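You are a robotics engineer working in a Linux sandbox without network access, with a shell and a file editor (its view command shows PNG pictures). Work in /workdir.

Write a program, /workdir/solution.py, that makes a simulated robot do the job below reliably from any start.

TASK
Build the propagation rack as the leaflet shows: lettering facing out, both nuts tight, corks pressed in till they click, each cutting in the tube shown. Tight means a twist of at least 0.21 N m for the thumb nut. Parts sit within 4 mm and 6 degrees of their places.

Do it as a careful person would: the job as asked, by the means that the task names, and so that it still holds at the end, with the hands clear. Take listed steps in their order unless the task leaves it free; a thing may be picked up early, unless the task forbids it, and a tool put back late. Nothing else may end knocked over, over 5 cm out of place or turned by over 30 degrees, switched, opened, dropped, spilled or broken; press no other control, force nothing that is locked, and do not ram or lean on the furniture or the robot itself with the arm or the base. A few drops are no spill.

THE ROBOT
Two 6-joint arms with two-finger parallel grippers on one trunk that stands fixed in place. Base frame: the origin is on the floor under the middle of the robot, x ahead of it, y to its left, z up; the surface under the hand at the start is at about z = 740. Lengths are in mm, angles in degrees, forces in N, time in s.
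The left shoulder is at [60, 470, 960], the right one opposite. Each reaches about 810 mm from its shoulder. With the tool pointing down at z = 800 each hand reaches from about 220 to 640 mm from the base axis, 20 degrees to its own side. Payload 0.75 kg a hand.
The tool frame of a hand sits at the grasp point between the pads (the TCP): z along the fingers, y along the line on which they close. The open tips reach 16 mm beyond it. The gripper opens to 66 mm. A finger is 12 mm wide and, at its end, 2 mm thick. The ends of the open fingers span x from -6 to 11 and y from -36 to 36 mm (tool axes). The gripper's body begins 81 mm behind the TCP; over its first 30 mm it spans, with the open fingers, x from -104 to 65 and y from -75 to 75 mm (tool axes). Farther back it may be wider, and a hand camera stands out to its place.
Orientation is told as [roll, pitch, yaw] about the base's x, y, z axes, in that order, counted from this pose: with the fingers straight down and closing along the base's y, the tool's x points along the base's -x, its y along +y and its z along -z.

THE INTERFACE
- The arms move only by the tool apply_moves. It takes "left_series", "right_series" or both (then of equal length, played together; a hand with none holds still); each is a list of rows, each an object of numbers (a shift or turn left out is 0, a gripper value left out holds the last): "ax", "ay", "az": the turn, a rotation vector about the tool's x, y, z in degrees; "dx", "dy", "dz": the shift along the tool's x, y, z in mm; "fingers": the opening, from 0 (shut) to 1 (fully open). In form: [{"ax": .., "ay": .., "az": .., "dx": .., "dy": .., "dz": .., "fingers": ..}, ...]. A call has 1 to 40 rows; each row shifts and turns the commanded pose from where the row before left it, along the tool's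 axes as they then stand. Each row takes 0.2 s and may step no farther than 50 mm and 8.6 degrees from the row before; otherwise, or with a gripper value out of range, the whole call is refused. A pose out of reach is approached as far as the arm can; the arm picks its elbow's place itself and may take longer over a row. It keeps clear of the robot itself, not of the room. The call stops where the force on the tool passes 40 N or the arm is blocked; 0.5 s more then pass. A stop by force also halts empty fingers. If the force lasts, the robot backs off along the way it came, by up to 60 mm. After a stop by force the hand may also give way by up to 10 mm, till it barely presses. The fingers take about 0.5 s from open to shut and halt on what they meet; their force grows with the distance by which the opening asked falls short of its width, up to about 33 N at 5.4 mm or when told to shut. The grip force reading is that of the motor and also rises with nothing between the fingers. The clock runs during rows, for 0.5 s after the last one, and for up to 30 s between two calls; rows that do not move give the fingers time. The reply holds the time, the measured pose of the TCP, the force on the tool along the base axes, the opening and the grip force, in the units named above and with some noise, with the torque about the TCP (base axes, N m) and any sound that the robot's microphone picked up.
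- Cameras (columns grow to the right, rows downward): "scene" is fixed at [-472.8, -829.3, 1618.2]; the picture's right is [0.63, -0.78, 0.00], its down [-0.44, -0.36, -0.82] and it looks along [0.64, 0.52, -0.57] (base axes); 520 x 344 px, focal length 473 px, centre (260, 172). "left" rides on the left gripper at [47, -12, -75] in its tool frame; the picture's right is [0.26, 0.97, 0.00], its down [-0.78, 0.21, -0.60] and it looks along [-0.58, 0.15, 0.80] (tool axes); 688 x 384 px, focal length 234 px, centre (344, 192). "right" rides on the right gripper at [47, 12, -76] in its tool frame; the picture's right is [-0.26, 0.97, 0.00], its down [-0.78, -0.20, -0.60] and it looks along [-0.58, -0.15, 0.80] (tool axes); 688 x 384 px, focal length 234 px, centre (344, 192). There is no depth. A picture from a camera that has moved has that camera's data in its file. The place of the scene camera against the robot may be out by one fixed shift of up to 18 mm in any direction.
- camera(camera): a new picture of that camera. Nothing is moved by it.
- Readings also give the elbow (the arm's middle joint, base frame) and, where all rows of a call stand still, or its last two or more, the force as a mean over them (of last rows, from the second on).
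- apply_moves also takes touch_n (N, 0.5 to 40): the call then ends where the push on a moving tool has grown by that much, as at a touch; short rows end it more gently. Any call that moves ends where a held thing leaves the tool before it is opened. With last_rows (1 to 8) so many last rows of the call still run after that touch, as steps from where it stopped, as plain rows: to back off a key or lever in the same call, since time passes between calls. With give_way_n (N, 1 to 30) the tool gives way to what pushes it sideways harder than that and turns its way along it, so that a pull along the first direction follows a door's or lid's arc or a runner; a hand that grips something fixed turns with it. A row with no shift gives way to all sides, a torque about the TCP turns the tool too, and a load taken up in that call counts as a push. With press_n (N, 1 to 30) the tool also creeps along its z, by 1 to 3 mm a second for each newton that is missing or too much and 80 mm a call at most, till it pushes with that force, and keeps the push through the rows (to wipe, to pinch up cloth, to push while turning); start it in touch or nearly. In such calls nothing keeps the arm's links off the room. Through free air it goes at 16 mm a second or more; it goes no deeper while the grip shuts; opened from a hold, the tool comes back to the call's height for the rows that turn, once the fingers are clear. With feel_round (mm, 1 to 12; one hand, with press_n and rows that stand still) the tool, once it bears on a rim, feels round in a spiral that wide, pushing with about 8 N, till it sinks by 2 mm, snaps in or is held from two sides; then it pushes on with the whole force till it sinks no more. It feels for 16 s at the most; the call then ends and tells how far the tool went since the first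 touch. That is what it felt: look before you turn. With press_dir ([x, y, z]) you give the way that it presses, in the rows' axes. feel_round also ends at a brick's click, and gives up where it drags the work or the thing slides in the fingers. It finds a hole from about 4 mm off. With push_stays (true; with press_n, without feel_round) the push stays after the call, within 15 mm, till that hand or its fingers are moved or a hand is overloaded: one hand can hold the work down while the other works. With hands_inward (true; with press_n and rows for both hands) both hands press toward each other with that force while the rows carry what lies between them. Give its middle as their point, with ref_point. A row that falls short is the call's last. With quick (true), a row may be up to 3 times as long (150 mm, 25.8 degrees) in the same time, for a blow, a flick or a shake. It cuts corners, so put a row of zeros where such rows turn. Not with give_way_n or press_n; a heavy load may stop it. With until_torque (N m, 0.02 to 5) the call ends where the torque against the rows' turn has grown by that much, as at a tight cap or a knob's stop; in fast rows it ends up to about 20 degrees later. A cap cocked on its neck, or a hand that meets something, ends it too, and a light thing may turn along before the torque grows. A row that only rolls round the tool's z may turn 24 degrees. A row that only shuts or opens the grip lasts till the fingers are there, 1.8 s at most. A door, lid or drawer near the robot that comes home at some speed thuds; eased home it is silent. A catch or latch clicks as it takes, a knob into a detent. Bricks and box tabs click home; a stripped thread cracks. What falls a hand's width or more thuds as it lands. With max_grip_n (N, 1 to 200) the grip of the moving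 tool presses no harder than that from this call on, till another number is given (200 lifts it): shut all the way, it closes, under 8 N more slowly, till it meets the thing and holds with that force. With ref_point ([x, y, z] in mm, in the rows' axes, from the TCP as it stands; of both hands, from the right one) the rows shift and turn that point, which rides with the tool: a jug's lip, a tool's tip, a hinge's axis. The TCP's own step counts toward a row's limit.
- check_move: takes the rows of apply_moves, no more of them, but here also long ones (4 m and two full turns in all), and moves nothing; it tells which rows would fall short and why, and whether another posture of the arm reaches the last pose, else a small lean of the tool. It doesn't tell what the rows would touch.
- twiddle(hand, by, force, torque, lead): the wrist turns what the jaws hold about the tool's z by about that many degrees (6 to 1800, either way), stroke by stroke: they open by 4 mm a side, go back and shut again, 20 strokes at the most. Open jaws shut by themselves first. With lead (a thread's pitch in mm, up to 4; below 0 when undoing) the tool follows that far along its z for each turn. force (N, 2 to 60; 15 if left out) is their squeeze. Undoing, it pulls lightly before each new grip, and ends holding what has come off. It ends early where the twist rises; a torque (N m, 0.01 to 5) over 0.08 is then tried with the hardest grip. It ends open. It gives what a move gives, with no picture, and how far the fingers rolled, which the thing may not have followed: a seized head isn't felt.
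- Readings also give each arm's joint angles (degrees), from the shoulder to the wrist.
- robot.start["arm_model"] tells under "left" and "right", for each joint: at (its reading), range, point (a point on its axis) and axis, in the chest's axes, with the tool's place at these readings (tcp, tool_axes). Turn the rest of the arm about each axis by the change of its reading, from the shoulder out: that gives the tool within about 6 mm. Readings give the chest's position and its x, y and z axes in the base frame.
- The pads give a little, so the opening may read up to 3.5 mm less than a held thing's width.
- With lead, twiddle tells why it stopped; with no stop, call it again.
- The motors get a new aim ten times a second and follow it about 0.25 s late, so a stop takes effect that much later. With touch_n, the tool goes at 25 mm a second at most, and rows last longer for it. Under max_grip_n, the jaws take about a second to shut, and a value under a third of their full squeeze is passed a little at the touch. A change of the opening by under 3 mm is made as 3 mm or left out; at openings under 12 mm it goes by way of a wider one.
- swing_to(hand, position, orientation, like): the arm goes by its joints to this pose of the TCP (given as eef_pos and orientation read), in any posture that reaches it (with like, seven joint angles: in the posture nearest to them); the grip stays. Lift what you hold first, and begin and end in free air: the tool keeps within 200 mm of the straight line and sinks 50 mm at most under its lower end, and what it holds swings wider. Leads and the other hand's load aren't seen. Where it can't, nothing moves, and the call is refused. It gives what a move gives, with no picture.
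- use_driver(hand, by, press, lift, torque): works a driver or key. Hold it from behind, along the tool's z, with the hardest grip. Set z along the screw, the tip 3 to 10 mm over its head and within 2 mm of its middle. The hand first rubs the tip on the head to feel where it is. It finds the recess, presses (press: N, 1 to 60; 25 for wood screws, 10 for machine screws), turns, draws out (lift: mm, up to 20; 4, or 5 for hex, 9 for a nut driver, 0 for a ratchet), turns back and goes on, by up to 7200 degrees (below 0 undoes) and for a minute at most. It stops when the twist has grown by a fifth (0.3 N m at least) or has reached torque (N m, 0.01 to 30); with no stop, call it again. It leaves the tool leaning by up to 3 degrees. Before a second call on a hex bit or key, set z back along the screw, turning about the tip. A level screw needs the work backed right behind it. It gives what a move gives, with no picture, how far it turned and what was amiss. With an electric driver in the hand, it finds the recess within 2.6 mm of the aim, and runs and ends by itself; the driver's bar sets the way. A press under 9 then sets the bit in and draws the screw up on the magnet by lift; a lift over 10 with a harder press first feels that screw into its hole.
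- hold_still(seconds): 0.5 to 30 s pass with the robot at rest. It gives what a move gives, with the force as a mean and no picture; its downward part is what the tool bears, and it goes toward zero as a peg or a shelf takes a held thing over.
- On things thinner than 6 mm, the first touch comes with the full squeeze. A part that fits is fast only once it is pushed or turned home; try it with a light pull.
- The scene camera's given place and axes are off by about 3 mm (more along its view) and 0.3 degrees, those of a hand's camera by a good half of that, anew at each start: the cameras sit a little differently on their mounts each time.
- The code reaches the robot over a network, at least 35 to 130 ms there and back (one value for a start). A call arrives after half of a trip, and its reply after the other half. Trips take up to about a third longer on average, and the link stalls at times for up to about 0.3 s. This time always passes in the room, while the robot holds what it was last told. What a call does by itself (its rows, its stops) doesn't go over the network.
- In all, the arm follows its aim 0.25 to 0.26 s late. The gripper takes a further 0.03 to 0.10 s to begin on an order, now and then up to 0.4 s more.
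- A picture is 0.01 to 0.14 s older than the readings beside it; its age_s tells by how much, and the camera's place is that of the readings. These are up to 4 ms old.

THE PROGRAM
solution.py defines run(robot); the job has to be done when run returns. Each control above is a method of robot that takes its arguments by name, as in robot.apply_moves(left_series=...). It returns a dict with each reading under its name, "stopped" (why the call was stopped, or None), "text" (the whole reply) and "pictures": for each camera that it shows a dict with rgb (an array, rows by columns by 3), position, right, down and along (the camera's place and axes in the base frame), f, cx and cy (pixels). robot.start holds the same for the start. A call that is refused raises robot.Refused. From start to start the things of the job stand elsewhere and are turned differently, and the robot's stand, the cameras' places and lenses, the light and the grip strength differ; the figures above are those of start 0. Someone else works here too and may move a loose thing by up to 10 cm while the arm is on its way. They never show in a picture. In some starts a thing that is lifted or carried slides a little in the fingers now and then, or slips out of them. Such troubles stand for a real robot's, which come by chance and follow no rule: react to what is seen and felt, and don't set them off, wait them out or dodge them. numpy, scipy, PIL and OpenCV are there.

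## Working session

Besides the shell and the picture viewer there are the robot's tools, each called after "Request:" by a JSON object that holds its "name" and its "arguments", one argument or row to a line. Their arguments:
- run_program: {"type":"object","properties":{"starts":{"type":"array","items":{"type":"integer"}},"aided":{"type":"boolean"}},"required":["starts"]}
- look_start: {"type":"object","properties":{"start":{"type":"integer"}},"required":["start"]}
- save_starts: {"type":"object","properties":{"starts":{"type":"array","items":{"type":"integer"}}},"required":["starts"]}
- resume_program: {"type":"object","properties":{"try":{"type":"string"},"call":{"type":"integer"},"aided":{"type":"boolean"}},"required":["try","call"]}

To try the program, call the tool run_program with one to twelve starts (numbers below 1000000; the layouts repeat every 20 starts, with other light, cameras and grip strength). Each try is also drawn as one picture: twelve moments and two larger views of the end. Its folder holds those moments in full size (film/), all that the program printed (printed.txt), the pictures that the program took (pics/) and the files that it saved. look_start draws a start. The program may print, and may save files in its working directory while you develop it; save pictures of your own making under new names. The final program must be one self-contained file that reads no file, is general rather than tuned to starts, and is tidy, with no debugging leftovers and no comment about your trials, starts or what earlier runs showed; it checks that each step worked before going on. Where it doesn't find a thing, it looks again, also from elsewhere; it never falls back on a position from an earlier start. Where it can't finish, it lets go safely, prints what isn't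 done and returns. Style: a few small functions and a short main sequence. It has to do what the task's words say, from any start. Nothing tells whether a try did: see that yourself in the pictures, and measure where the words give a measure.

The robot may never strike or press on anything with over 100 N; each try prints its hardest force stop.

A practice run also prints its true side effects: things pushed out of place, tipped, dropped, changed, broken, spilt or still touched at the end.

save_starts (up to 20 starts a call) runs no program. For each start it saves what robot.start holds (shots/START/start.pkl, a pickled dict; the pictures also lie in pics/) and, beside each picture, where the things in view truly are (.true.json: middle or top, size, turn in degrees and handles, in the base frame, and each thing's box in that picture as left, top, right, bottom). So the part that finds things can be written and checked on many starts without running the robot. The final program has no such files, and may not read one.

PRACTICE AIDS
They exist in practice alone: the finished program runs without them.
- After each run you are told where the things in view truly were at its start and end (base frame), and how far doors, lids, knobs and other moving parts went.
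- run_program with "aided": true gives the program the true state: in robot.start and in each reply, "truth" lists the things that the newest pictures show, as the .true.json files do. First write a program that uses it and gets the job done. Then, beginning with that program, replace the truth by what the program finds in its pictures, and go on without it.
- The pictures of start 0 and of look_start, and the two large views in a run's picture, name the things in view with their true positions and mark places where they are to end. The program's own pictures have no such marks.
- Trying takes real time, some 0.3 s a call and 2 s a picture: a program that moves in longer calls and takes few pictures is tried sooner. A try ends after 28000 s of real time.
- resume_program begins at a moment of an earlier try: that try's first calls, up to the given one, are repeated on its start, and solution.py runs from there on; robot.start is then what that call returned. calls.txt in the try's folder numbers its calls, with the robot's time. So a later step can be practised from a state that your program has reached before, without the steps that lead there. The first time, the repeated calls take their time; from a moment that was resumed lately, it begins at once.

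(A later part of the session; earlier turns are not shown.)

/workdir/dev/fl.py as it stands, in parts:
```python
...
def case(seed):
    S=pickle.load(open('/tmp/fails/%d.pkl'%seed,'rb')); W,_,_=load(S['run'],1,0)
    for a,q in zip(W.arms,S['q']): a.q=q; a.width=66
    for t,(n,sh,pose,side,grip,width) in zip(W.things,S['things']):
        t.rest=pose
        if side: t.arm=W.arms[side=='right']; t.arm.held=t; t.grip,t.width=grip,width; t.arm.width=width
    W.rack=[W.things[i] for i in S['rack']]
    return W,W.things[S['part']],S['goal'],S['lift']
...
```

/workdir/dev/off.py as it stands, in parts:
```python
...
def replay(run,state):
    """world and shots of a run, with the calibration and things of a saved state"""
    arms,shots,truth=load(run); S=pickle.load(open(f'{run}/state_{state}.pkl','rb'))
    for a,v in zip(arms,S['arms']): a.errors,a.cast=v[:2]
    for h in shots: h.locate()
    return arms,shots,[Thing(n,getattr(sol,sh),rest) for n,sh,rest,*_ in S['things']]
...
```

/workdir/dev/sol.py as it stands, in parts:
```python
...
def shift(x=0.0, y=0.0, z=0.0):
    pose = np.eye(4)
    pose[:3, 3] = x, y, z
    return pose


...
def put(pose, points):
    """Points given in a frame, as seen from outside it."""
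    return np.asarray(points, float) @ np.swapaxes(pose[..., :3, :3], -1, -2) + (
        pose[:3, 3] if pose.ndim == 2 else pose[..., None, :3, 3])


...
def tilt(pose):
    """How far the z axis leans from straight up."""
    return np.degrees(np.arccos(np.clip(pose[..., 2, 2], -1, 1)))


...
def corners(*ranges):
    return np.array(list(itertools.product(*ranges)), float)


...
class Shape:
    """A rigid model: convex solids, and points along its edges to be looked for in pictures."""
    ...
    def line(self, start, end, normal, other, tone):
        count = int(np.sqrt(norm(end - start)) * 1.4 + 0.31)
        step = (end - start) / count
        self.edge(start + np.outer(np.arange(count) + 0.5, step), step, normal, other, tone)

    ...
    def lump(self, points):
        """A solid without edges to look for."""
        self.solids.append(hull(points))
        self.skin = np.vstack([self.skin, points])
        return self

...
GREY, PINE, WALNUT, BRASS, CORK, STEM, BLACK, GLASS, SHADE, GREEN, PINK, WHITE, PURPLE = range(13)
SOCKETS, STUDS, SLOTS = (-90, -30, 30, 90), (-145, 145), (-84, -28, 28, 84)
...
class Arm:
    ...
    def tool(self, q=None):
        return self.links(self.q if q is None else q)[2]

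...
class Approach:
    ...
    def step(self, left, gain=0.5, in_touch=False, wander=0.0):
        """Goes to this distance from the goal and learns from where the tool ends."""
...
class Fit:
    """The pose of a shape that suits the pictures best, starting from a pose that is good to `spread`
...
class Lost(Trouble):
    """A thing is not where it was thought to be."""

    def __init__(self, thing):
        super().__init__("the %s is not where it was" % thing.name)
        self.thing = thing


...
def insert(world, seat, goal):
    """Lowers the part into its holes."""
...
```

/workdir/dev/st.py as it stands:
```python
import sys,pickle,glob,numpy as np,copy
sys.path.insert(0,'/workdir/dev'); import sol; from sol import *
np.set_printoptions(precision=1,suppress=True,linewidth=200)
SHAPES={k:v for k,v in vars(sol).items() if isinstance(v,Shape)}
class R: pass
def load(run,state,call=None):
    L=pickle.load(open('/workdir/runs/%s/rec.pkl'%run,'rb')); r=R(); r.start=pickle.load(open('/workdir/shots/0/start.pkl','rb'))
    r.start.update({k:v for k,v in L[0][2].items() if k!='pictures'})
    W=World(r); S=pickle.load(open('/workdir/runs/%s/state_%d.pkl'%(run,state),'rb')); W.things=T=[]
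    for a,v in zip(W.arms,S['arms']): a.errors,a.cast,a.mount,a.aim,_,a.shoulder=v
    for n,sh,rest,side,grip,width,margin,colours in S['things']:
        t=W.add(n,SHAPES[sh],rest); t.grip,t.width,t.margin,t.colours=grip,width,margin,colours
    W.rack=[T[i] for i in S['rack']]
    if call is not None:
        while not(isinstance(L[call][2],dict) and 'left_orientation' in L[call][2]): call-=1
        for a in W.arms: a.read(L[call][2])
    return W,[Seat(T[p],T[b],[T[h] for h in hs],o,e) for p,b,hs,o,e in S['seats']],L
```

View /workdir/v/a.png

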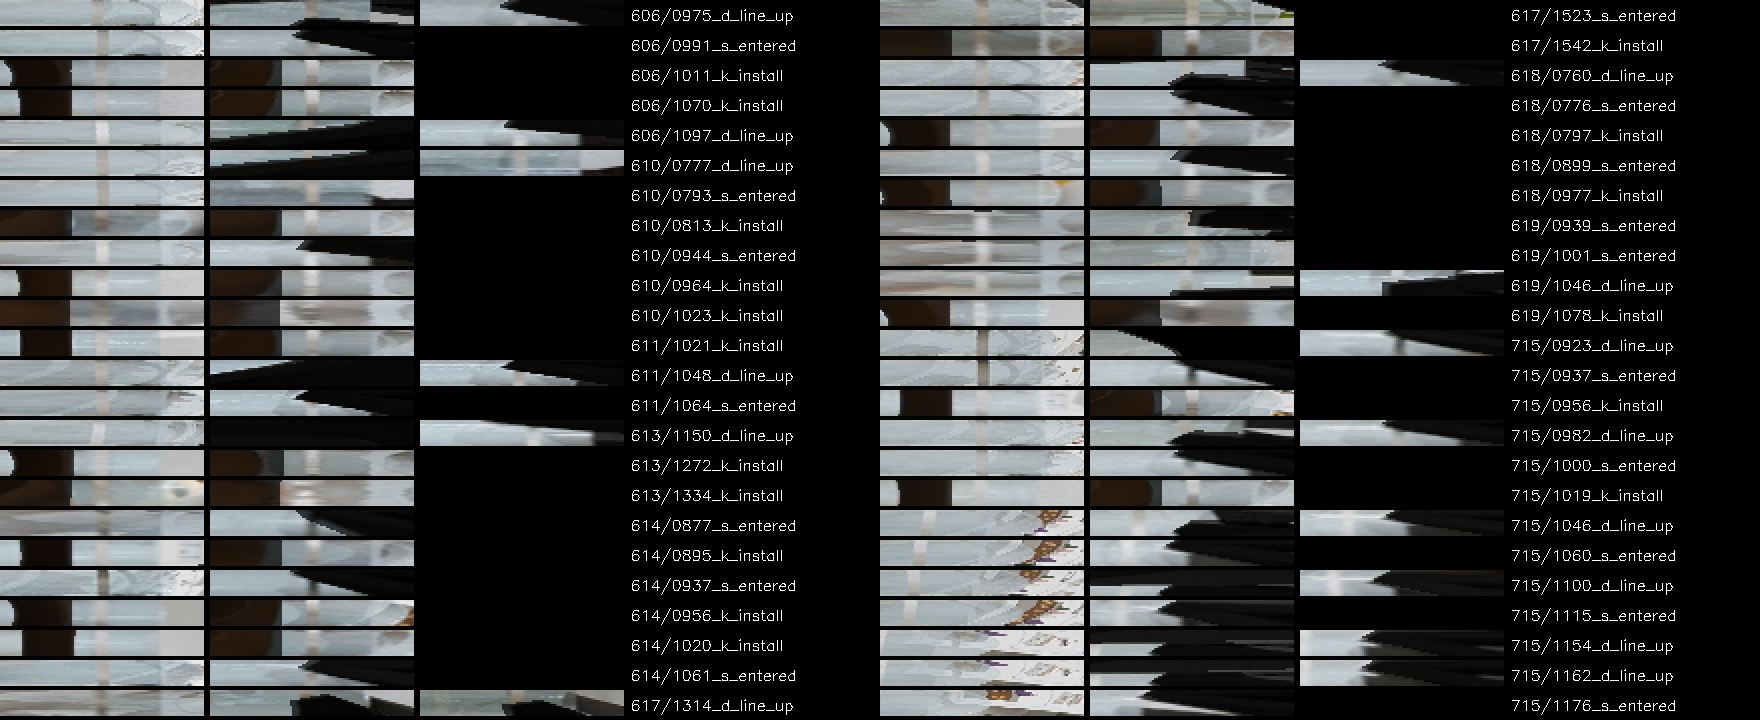

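```bash
cd /workdir; cat > /tmp/t6.py <<'E'
import pickle,numpy as np,warnings
from scipy import ndimage
warnings.simplefilter('ignore')
D=pickle.load(open('/tmp/band.pkl','rb')); zs=np.arange(70,121,.5)
def score(res,k=7,cap=.06):
    tot=0;n=0
    for c,ok,d,own in res:
        w=np.log((c[...,0]+.05)/(c[...,2]+.05)); w=ndimage.uniform_filter1d(w,3,axis=1)
        b=w[:,k:-k]-np.maximum(w[:,:-2*k],w[:,2*k:]); o=ok[:,k:-k]&ok[:,:-2*k]&ok[:,2*k:]
        tot=tot+(np.clip(b,-cap/3,cap)*o).mean(0)/cap
    return tot
for k,cap in((7,.06),(6,.06),(8,.06),(7,.04),(7,.1)):
    Z=[];M=[];B=[]
    for n,res in D:
        s=score(res,k,cap); z=zs[k:-k]; i=s.argmax(); far=abs(z-z[i])>3
        if 'start715/1' in n and n[13:17]>'1040' or abs(z[i]-95.5)>2.5: print('   ',n,z[i],s[i].round(2),s[far].max().round(2))
        else: Z.append(z[i]); M.append(s[i]); B.append(s[far].max())
    print(k,cap,'z',np.mean(Z).round(2),np.std(Z).round(2),'peak',np.percentile(M,[0,5,50]).round(2),'next',np.percentile(B,[50,95,100]).round(2),'margin',np.percentile(np.array(M)-B,[0,3,10]).round(2))
E
python3 /tmp/t6.py
```

```text
    045_start610/0840_see_in_hand_line_up_tube.pkl 90.0 1.36 0.14
    045_start613/1228_see_in_hand_line_up_tube.pkl 92.5 0.33 0.15
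    045_start613/1243_see_in_hand_has_entered_tube.pkl 85.5 0.5 0.5
    045_start613/1362_see_in_hand_line_up_tube.pkl 115.5 0.53 0.49
    049_start715/1046_see_in_hand_line_up_tube.pkl 82.0 2.57 0.61
    049_start715/1060_see_in_hand_has_entered_tube.pkl 79.5 1.77 0.49
    049_start715/1100_see_in_hand_line_up_tube.pkl 78.5 2.04 0.51
    049_start715/1115_see_in_hand_has_entered_tube.pkl 77.5 1.72 0.35
    049_start715/1154_see_in_hand_line_up_tube.pkl 91.5 0.22 0.16
    049_start715/1162_see_in_hand_line_up_tube.pkl 91.5 0.31 0.15
    049_start715/1176_see_in_hand_has_entered_tube.pkl 100.5 0.34 0.05
7 0.06 z 95.04 0.56 peak [0.05 0.5  1.51] next [0.03 0.51 1.04] margin [0.03 0.32 0.71]
    045_start610/0840_see_in_hand_line_up_tube.pkl 90.0 1.36 0.08
    045_start613/1228_see_in_hand_line_up_tube.pkl 92.5 0.35 0.09
    049_start715/1046_see_in_hand_line_up_tube.pkl 82.0 2.49 0.62
    049_start715/1060_see_in_hand_has_entered_tube.pkl 79.5 1.73 0.37
    049_start715/1100_see_in_hand_line_up_tube.pkl 78.5 1.92 0.42
    049_start715/1115_see_in_hand_has_entered_tube.pkl 77.5 1.65 0.22
    049_start715/1154_see_in_hand_line_up_tube.pkl 91.0 0.19 0.1
    049_start715/1162_see_in_hand_line_up_tube.pkl 91.5 0.2 0.14
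    049_start715/1176_see_in_hand_has_entered_tube.pkl 100.0 0.27 0.0
6 0.06 z 95.01 0.51 peak [0.02 0.47 1.44] next [0.03 0.48 0.98] margin [0.01 0.17 0.55]
    045_start610/0840_see_in_hand_line_up_tube.pkl 90.5 1.38 0.18
    045_start613/1228_see_in_hand_line_up_tube.pkl 92.5 0.29 0.18
    045_start613/1362_see_in_hand_line_up_tube.pkl 116.0 0.51 0.37
    049_start715/1046_see_in_hand_line_up_tube.pkl 82.0 2.62 0.6
    049_start715/1060_see_in_hand_has_entered_tube.pkl 79.5 1.81 0.57
    049_start715/1100_see_in_hand_line_up_tube.pkl 78.5 2.08 0.54
    049_start715/1115_see_in_hand_has_entered_tube.pkl 77.5 1.75 0.38
    049_start715/1154_see_in_hand_line_up_tube.pkl 92.0 0.26 0.18
    049_start715/1162_see_in_hand_line_up_tube.pkl 92.0 0.38 0.23
    049_start715/1176_see_in_hand_has_entered_tube.pkl 101.0 0.48 0.05
8 0.06 z 95.03 0.57 peak [0.08 0.47 1.53] next [0.03 0.51 0.86] margin [0.04 0.3  0.68]
    045_start610/0840_see_in_hand_line_up_tube.pkl 90.0 1.7 0.24
    045_start613/1228_see_in_hand_line_up_tube.pkl 92.5 0.51 0.22
    045_start613/1243_see_in_hand_has_entered_tube.pkl 85.0 0.56 0.51
    049_start715/1046_see_in_hand_line_up_tube.pkl 82.0 2.89 0.64
    049_start715/1060_see_in_hand_has_entered_tube.pkl 79.5 1.97 0.49
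    049_start715/1100_see_in_hand_line_up_tube.pkl 78.5 2.32 0.54
    049_start715/1115_see_in_hand_has_entered_tube.pkl 77.5 1.89 0.37
    049_start715/1154_see_in_hand_line_up_tube.pkl 91.5 0.28 0.22
    049_start715/1162_see_in_hand_line_up_tube.pkl 91.5 0.39 0.18
    049_start715/1176_see_in_hand_has_entered_tube.pkl 100.5 0.34 0.1
7 0.04 z 94.99 0.56 peak [0.1  0.56 1.54] next [0.08 0.57 1.18] margin [0.03 0.34 0.68]
    045_start610/0840_see_in_hand_line_up_tube.pkl 90.5 0.92 0.08
    045_start613/1243_see_in_hand_has_entered_tube.pkl 92.5 0.39 0.33
    045_start613/1362_see_in_hand_line_up_tube.pkl 116.0 0.46 0.36
    049_start715/1046_see_in_hand_line_up_tube.pkl 82.0 1.92 0.54
    049_start715/1060_see_in_hand_has_entered_tube.pkl 79.5 1.3 0.47
    049_start715/1100_see_in_hand_line_up_tube.pkl 78.5 1.45 0.48
    049_start715/1115_see_in_hand_has_entered_tube.pkl 77.5 1.28 0.34
    049_start715/1154_see_in_hand_line_up_tube.pkl 91.0 0.15 0.09
    049_start715/1162_see_in_hand_line_up_tube.pkl 91.5 0.21 0.09
    049_start715/1176_see_in_hand_has_entered_tube.pkl 100.5 0.33 -0.01
7 0.1 z 95.05 0.54 peak [0.02 0.39 1.27] next [0.01 0.32 0.8 ] margin [0.04 0.17 0.53]
```

```bash
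cd /workdir; export OMP_NUM_THREADS=1 OPENBLAS_NUM_THREADS=1; tail -62 runs/049_start715/out.txt | cut -c1-150 | grep -v "^    stop" | head -40; cat > /tmp/t7.py <<'E'
import sys; sys.path.insert(0,'/workdir/dev')
import sol, replay, cv2, glob; from sol import *
np.set_printoptions(precision=2,suppress=True,linewidth=250)
(W,t,sh),_,_=replay.case('/workdir/cases/049_start715/1221_closer_tube.pkl')
print(t.pose, tilt(t.pose), W.rack[0].pose, [ (a.side,a.tool()[:3,3]) for a in W.arms])
print(put(W.rack[0].pose,[(x,12,-15) for x in SOCKETS]))
E
python3 /tmp/t7.py
```

```text
  worked 23.78 14
TROUBLE tube the tube does not go down 
AGAIN tube
  two relays
  plan tube inf 7.33
TROUBLE tube the right arm was stopped: stopped in row 5 (right hand): the held thing left the tool; the commanded pose is now the measured one 
fit tube [481.16 -52.97 795.56] 3.17 0.23 172.84 [0.2]
fit tube [ 424.21 -272.34  804.07] 1.56 0.2 37.48 [0.18]
fit tube [ 422.78 -329.15  804.67] 0.39 0.24 22.5 [0.22]
fit tube [ 419.95 -385.05  805.27] 0.87 0.17 7.44 [0.11]
fit tube [450.55  63.47 752.55] 89.69 0.06 125.79 [0.06 0.06]
fit tube [605.55 143.1  753.8 ] 88.37 0.35 17.2 [0.35 0.34]
fit tube [421.25  46.34 752.92] 90.76 0.04 184.04 [0.02 0.05]
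fit tube [473.61  11.86 820.06] 94.55 0.21 174.37 [0.22 0.18]
fit tube [ 422.21 -271.16  808.08] 1.17 0.13 221.76 [0.14]
fit tube [ 420.99 -329.97  803.17] 0.41 0.16 251.46 [0.15]
fit tube [ 421.44 -381.34  802.32] 3.65 0.27 205.88 [0.24]
fit tube [668.96 427.93 752.83] 90.63 0.19 193.97 [0.18 0.19]
fit tube [722.   420.18 753.39] 88.18 0.0 0.0 [0. 0.]
fit tube [722.94 273.74 759.83] 89.93 0.32 26.32 [0.   0.29]
fit tube [722.59  45.25 753.52] 88.83 0.17 77.43 [0.16 0.18]
fit tube [ 421.15 -272.75  805.24] 0.59 0.25 172.28 [0.24]
fit tube [ 421.74 -327.06  802.78] 3.48 0.18 183.55 [0.19]
fit tube [ 416.82 -386.02  806.8 ] 1.05 0.15 182.01 [0.15]
fit tube [717.8  198.92 752.93] 88.91 0.0 0.0 [0. 0.]
fit tube [493.67  56.66 775.51] 89.65 0.15 244.87 [0.15 0.14]
fit tube [756.8  481.57 752.99] 92.08 0.19 40.33 [0.19 0.17]
fit tube [ 441.62 -175.98  754.01] 92.37 0.14 230.92 [0.12 0.13]
Traceback (most recent call last):
  File "solution.py", line 2175, in run
    work_through(world, to_do)
    ~~~~~~~~~~~~^^^^^^^^^^^^^^
  File "solution.py", line 2146, in work_through
    recover(world, seat, trouble)
    ~~~~~~~^^^^^^^^^^^^^^^^^^^^^^
  File "solution.py", line 2124, in recover
    find_all(world, [])
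    ~~~~~~~~^^^^^^^^^^^
  File "solution.py", line 1390, in find_all
    raise Hopeless("the %s is nowhere to be seen" % missing(world)[0].name)
[[  0.89  -0.46   0.01 480.54]
 [  0.46   0.89   0.01 -54.16]
 [ -0.02  -0.     1.   740.19]
 [  0.     0.     0.     1.  ]] 0.8698341566672211 [[ -0.04   1.     0.01 509.  ]
 [ -1.    -0.04  -0.01 -30.35]
 [ -0.01  -0.01   1.   765.78]
 [  0.     0.     0.     1.  ]] [('left', array([ 279.33,  429.99, 1070.66])), ('right', array([471.45, -65.6 , 900.42]))]
[[ 524.23   59.21  751.12]
 [ 521.97   -0.74  750.81]
 [ 519.71  -60.7   750.51]
 [ 517.45 -120.66  750.2 ]]
```

```bash
cd /workdir; export OMP_NUM_THREADS=1 OPENBLAS_NUM_THREADS=1; cat > /tmp/t8.py <<'E'
import sys; sys.path.insert(0,'/workdir/dev')
import sol, replay, cv2, glob,os; from sol import *
np.set_printoptions(precision=2,suppress=True,linewidth=250)
def edge(z,n1,n2):
    S=Shape().lump(corners((0,1),(0,1),(0,1)))
    for y in range(-400,400,100): S.line(np.array([175.,y,z]),np.array([175.,y+100,z]),n1,n2,BLACK)
    return S
for d in sorted(glob.glob('/workdir/cases/04*')):
    shots=[]
    for f in sorted(glob.glob(d+'/*confirm*')+glob.glob(d+'/*closer*'))[:16]:
        a,_,_=replay.case(f); shots+=a[2]; W=a[0]
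    out=[]
    for z,n in ((838,Z),(778,-Z)):
        S=edge(z,X,n); fit=Fit(S,shift(),shots,[3,0,3,0,0,0],[],shift(175,0,z)); out+=[(fit.step[[0,2]]+[175,z]).round(1),round(fit.match,2),round(fit.seen)]
    print(os.path.basename(d),len(shots),*out)
E
python3 /tmp/t8.py
```

```text
045_start600 34 [176.8 836.8] 0.59 256 [176.9 775. ] 0.48 458
045_start601 34 [173.  836.6] 0.84 237 [171.2 771.1] 0.56 432
045_start602 36 [176.8 836.1] 0.93 321 [176.3 772.6] 0.79 495
045_start603 34 [175.3 836.3] 0.74 317 [175.5 774.3] 0.55 520
045_start606 36 [184.3 836. ] 0.88 391 [180.2 770.3] 0.43 610
045_start610 34 [177.4 835.5] 0.81 533 [177.3 772.4] 0.53 654
045_start611 36 [182.2 837.3] 0.99 406 [181.9 774.1] 0.8 552
045_start613 42 [174.2 835.3] 0.41 854 [174.8 774.6] 0.28 1176
045_start614 34 [179.3 837. ] 0.93 269 [178.8 774.5] 0.83 367
045_start617 36 [183.6 837.6] 0.96 316 [174.4 778.2] 0.19 541
045_start618 34 [178.5 835.1] 0.72 528 [177.5 771.3] 0.58 690
045_start619 34 [173.  835.7] 0.96 339 [173.2 772.3] 0.7 593
049_start705 14 [171.2 834.3] 0.89 238 [172.9 771.4] 0.64 365
049_start715 34 [175.9 836.8] 0.86 142 [176.8 774.6] 0.71 262
```

```bash
cd /workdir; cat dev/dry.py; for r in 036 039 040 041 044 045 049; do grep -h "is not where it was" runs/${r}_*/out.txt | sed 's/TROUBLE //' | sort | uniq -c | tr '\n' ';' | sed 's/is not where it was//g; s/  */ /g'; echo; done
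```

```text
"""dry.py SEED0 SEED1 [p_move p_slip]: kinematic dry runs with mock perception."""
from st import *
import time,traceback,re,os
STATES={}
for f in sorted(glob.glob('/workdir/runs/04[014]_start*/state_1.pkl')+glob.glob('/workdir/runs/039_start*/state_1.pkl')+glob.glob('/workdir/runs/036_start*/state_1.pkl')):
    run=f.split('/')[-2]; STATES.setdefault(int(run.split('start')[1])%20,[]).append(run)
def gaps(spheres,things):
    c,r=np.ascontiguousarray(spheres[...,:3].reshape(-1,3).T),spheres[...,3].ravel(); gap=np.minimum(c[2]-TABLE-r,30); lo,hi=(c-r).min(1)-30,(c+r).max(1)+30
    for t in things:
        if not t.arm:
            sh=t.shape
            if not hasattr(sh,'mid'): sh.mid=(sh.skin.min(0)+sh.skin.max(0))/2; sh.half=np.ptp(sh.skin,axis=0)/2
            P=t.pose; m=P[:3,:3]@sh.mid+P[:3,3]; h=abs(P[:3,:3])@sh.half
            if (m+h<lo).any() or (m-h>hi).any(): continue
            l=P[:3,:3].T@(c-P[:3,3:]); b=(abs(l-sh.mid[:,None])-sh.half[:,None]).max(0); near=np.flatnonzero(b-r<gap)
            if len(near): gap[near]=np.minimum(gap[near],np.maximum(distances(sh.solids,l[:,near].T).min(1),b[near])-r[near])
    return gap.reshape(spheres.shape[:-1]).min(-1)
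def ball_gaps(some,others):
    c=some[...,:3].reshape(-1,3); d=others[:,:3].astype('f4')@(-2*c.T.astype('f4')); d+=(others[:,:3]**2).sum(1)[:,None].astype('f4'); d+=(c**2).sum(1).astype('f4')
    np.sqrt(np.maximum(d,0,out=d),out=d); d-=others[:,3:].astype('f4'); return (d.min(0).reshape(some.shape[:-1])-some[...,3]).min(-1)
sol.gaps,sol.ball_gaps=gaps,ball_gaps
sol.lead=lambda q,way:np.zeros(6)
LOW,HIGH=np.array([-175,-104,2,-175,-105,-175]),np.array([175,70,178,175,126,175])
class Refused(Exception): pass
def stack(): return '<'.join(f.name for f in traceback.extract_stack()[::-1] if 'sol.py' in f.filename and f.name not in('order','send','move','build','run','install','step','ease_to','through'))[:60]
def local(name):
    f=sys._getframe()
    while f:
        if name in f.f_locals and 'sol.py' in f.f_code.co_filename: return f.f_locals[name]
        f=f.f_back
class Mock:
    Refused=Refused
    def __init__(s,W):
        s.W=W; s.pose={a.side:a.read_pose.copy() for a in W.arms}; s.width={'left':66.,'right':66.}; s.sq={'left':0,'right':0}; s.heard=None; s.calls=0
    def reply(s,**k):
        r=dict(stopped=None,heard=s.heard,**k); s.heard=None; s.calls+=1
        for side,p in s.pose.items():
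            r.update({side+'_eef_pos':p[:3,3],side+'_orientation':Rotation.from_matrix((p@spin(1,180))[:3,:3]).as_euler('xyz',degrees=True),side+'_joint angles':[0]*7,
              side+'_gripper_width':s.width[side],side+'_gripper_force':s.sq[side],side+'_contact_force':[0,0,0],side+'_torque':[0,0,0]})
        return r
    def hold_still(s,seconds): return s.reply()
    def swing_to(s,hand,position,orientation,like):
        p=shift(*position); p[:3,:3]=Rotation.from_euler('xyz',orientation,degrees=True).as_matrix(); p=p@spin(1,180)
        d=norm(p[:3,3]-s.pose[hand][:3,3])
        if d>25: warn('swing %.0f'%d)
        s.check(s.W.arms[hand=='right'],[p]); s.pose[hand]=p; return s.reply()
    def check(s,arm,poses):
        q=joint_angles(inv(arm.shoulder)@np.array(poses))
        if not((q>LOW)&(q<HIGH)).all(): warn('limit'); return 'limit'
        if abs(np.diff(np.vstack([arm.q,q]),axis=0)).max()>60: warn('jump')
        body=arm.body(q,s.width[arm.side],load=False); o=arm.other
        g=ball_gaps(body,o.body(o.q,load=False)).min()
        if g<14 and not re.match('.*take',stack()) : warn('arms %.0f'%g)
        elif g<5: warn('hands %.0f'%g)
        me=local('thing') or local('part') or local('nut') or local('cork') or local('cutting')
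        for t in s.W.but() if gaps(body,s.W.but()).min()<-2.5 else ():
            if t.arm: continue
            g=gaps(body,[t]).min()
            if g<(-2.5 if t is not me else -4.5) and not('push' in stack() or 'turn_along' in stack() or local('part') and local('part').shape is NUT and 'let_go' in stack() or 'tighten' in stack() and 'go<' not in stack()): warn('hand-%s %.0f'%(t.name,g)); break
        if arm.held and 'travel' in stack():
            g=gaps(carried(arm.tool(q)@arm.held.grip,arm.held.shape.balls()),s.W.but()).min()
            if g<0: warn('load %.0f'%g)
            m=put(arm.tool(q)@arm.held.grip,arm.held.shape.skin.mean(0)[None])[:,0]
            if m[:,0].min()<front_of(s.W)-45 and arm.held.name not in EDGE: EDGE.append(arm.held.name); warn('edge %.0f'%(m[:,0].min()-front_of(s.W)))
    def apply_moves(s,left_series=None,right_series=None,**k):
        side='left' if left_series else 'right'; arm=s.W.arms[side=='right']; poses=[]; p=s.pose[side]
        for row in left_series or right_series:
            st=np.array([row.get(x,0) for x in('dx','dy','dz','ax','ay','az')])
            if not np.isfinite(st).all() or norm(st[:3])>50 or norm(st[3:])>8.6: warn('refused'); raise Refused('row')
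            p=p@nudge(st); poses.append(p)
            if 'fingers' in row:
                s.width[side],s.sq[side]=row['fingers']*66,0
                if row['fingers']==0:
                    h=local('hold'); s.width[side],s.sq[side]=(h.width if h else 30)-1,10
        bad=s.check(arm,poses)
        if bad: return s.reply(**{'out of reach':bad})
        s.pose[side]=p; return s.reply()
class MShot:
    def __init__(s,arm): s.arm=arm; s.eye=arm.camera(arm.q)[:3,3]
sol.Shot=MShot
def warn(x):
    x='%s@%s'%(x,stack()); key=re.sub(r' -?\d+','',x)
    if key not in SEEN: SEEN.add(key); OUT.append(x)
def jog(t,sp): t.pose=t.pose@nudge(G.normal(0,1,6)*sp)
LYING=[]
def rests(shape):
    return {NUT:[shift(),spin(0,180),spin(0,65)],STOPPER:[shift(),spin(0,180),spin(0,115)],UPRIGHT:[spin(1,90),spin(0,90),spin(1,90)],PLATE:[spin(0,90),spin(0,-90)],RAIL:[shift()],
            CUTTING:[spin(0,90)@spin(2,a) for a in(0,75,105,-75)],TUBE:[]}[shape]
def scatter(W,t,centre,reach,keep=False):
    R=[spin(2,0)@shift(*-t.pose[:3,3])@t.pose] if keep else rests(t.shape)
    for _ in range(200 if R else 0):
        p=spin(2,G.uniform(-25,25) if keep or t.shape is RAIL else G.uniform(0,360))@R[G.integers(len(R))]
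        if t.shape is RAIL and not keep: p=p@spin(2,90)
        pts=put(p,t.shape.skin); p=shift(*(centre[:2]+G.uniform(-reach,reach,2)*.7-pts.mean(0)[:2]),-pts[:,2].min())@p
        for z in(TABLE,TABLE+9):
            pp=shift(z=z+.3)@p; b=carried(pp,t.shape.balls()); o=W.but(t)
            if gaps(b,o)>=0 and gaps(carried(shift(z=8)@pp,t.shape.balls()),o)>6 and b[:,0].min()>front_of(W)-30 and b[:,0].max()<680:
                if z==TABLE or any(distances(x.shape.solids,put(inv(x.pose),pts.mean(0)*[1,1,0]+pp[:3,3]*[1,1,0]-p[:3,3]*[1,1,0]*0+[0,0,z-2])[None]).min()<0 for x in o if x.shape in LIES_FLAT) or gaps(carried(shift(z=-3)@pp,t.shape.balls()),o)<0 : return pp
def confirm(world,t,shots):
    if not t.arm and t not in MOVED and G.random()<PM and t.shape is not TUBE:
        MOVED.append(t); p=scatter(world,t,t.points().mean(0),100,t.shape in(NUT,STOPPER,RAIL))
        if p is not None: t.pose=p; OUT.append('(moved %s)'%t.name); raise Lost(t)
    if not t.arm: t.pose=shift(*G.normal(0,1,2))@t.pose
sol.confirm=confirm
def see_in_hand(world,t,shots,plays=()):
    check_hold(t)
    if getattr(t,'seen',None) is not t.grip:
        pads=t.arm.tool()@shift(2,0,8); big=G.random()<PS*2
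        t.pose=pads@nudge(G.normal(0,1,6)*[1.2,.5,1.2,.3,10 if big else 1.5,.3])@inv(pads)@t.pose; t.seen=t.grip
        if big: OUT.append('(slid %s)'%t.name)
    return [1]*(len(plays)+1)
sol.see_in_hand=see_in_hand; sol.evidence=lambda *a:1; sol.has_entered=lambda *a:True
def see_on_rack(world,seat,arm,shots,fast=False):
    if not fast: seat.part.pose=seat.goal()@spin(2,heading(inv(seat.goal())[:3,:3]@seat.part.pose[:3,0]))
    if seat.part.shape is CUTTING: seat.part.pose=seat.part.pose@shift(z=118)@spin(0,-G.uniform(2,6))@spin(1,G.normal(0,3))@spin(2,G.normal(0,8))@shift(z=-118)
sol.see_on_rack=see_on_rack; sol.look_closer=lambda *a:None; sol.find_all=lambda *a:None
def grope(way,depth,patience): way.step(max(depth-1,0)); return max(depth-1,0)
sol.grope=grope
def stroke(way,tools,twists,free):
    twists.append(turn_along(way,tools,0,len(tools)-1)); return len(twists)>1
sol.stroke=stroke
def push(self,force,until): self.arm.clicks+=1
Approach.push=push
real_go=sol.go
def go(world,arm,tool,may_ask=True):
    real_go(world,arm,tool,may_ask); t=arm.held
    if t and t.shape is not TUBE and t not in SLIPPED and G.random()<PS:
        p=scatter(world,t,t.points().mean(0)*[1,1,1]+[-40,0,0],110)
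        if p is not None:
            SLIPPED.append(t); t.arm=arm.held=None; t.rest=p; world.robot.sq[arm.side]=0; OUT.append('(slip %s %s)'%(t.name,t.points().mean(0).round())); raise Lost(t)
sol.go=go
def note(*a):
    if a[0]=='TROUBLE' and not isinstance(a[2],Lost): OUT.append('!%s: %s [%s] %s'%(a[1],a[2],'<'.join(f.name for f in traceback.extract_tb(a[2].__traceback__)[::-1][1:5]),a[3]))
    if VERB: print(*a)
sol.keep=lambda *a:''; sol.note=note; sol.traceback=traceback; VERB=os.environ.get('V')
def dry(seed):
    global G,OUT,SEEN,MOVED,SLIPPED,EDGE,W
    G=np.random.default_rng(seed); sol.RANDOM=np.random.default_rng(seed); OUT,SEEN,MOVED,SLIPPED,EDGE=[],set(),[],[],[]
    runs=STATES[sorted(STATES)[seed%len(STATES)]]; run=runs[G.integers(len(runs))]
    W,todo,L=load(run,1,0); t0=time.process_time()
    for a,sg in zip(W.arms,(1,-1)): a.q=a.solve(pointing((280,sg*430,1070))); a.aim=a.read_pose=a.shoulder@link_poses(a.q)[2]; a.width=66
    W.robot=M=Mock(W)
    for a in W.arms: a.robot=M
    ok='ok'
    try:
        work_through(W,todo)
        clear_hands(W)
    except Exception as e:
        seat=max(todo,key=lambda s:s.failures) if todo else Seat(W.things[-1],W.rack[0],[W.rack[0]],(0,0,0),[0])
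        ok='FAIL %s (%s)'%(e,seat.part.name); name={v:k for k,v in SHAPES.items()}; I=W.things.index; os.makedirs('/tmp/fails',exist_ok=True)
        pickle.dump(dict(run=run,things=[(t.name,name[t.shape],t.pose,t.arm and t.arm.side,t.grip,t.width) for t in W.things],rack=[I(t) for t in W.rack],part=I(seat.part),goal=seat.goal(),lift=seat.entries[0]+ABOVE,q=[a.q for a in W.arms]),open('/tmp/fails/%d.pkl'%seed,'wb'))
    out=[]
    for x in OUT:
        if out and out[-1][0]==x: out[-1][1]+=1
        else: out.append([x,1])
    print(seed,run,'%.0fs'%(time.process_time()-t0),ok,'|','; '.join(x+(' x%d'%n if n>1 else '') for x,n in out),flush=True)
if __name__=='__main__':
    PM,PS=map(float,(sys.argv[3:]+[0,0])[:2])
    for seed in range(int(sys.argv[1]),int(sys.argv[2])): dry(seed)
 2 cork the cork ; 2 green cutting the green cutting ; 2 purple cutting the purple cutting ; 2 rail the rail ; 5 thumb nut the thumb nut ; 3 tube the base ; 1 upright the upright ; 3 white cutting the white cutting ;
 2 the thumb nut ;
 1 cork the cork ; 2 green cutting the green cutting ; 1 thumb nut the thumb nut ;
 5 cork the cork ; 1 green cutting the green cutting ; 1 rail the rail ; 1 thumb nut the thumb nut ; 2 upright the upright ;
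 1 cork the cork ; 1 green cutting the green cutting ; 1 rail the rail ; 1 thumb nut the base ; 1 thumb nut the thumb nut ;
 4 cork the cork ; 1 pink cutting the pink cutting ; 2 rail the rail ; 4 thumb nut the thumb nut ; 3 upright the upright ;
 1 cork the cork ; 1 green cutting the green cutting ; 1 purple cutting the purple cutting ; 2 rail the rail ; 1 thumb nut the thumb nut ;
```

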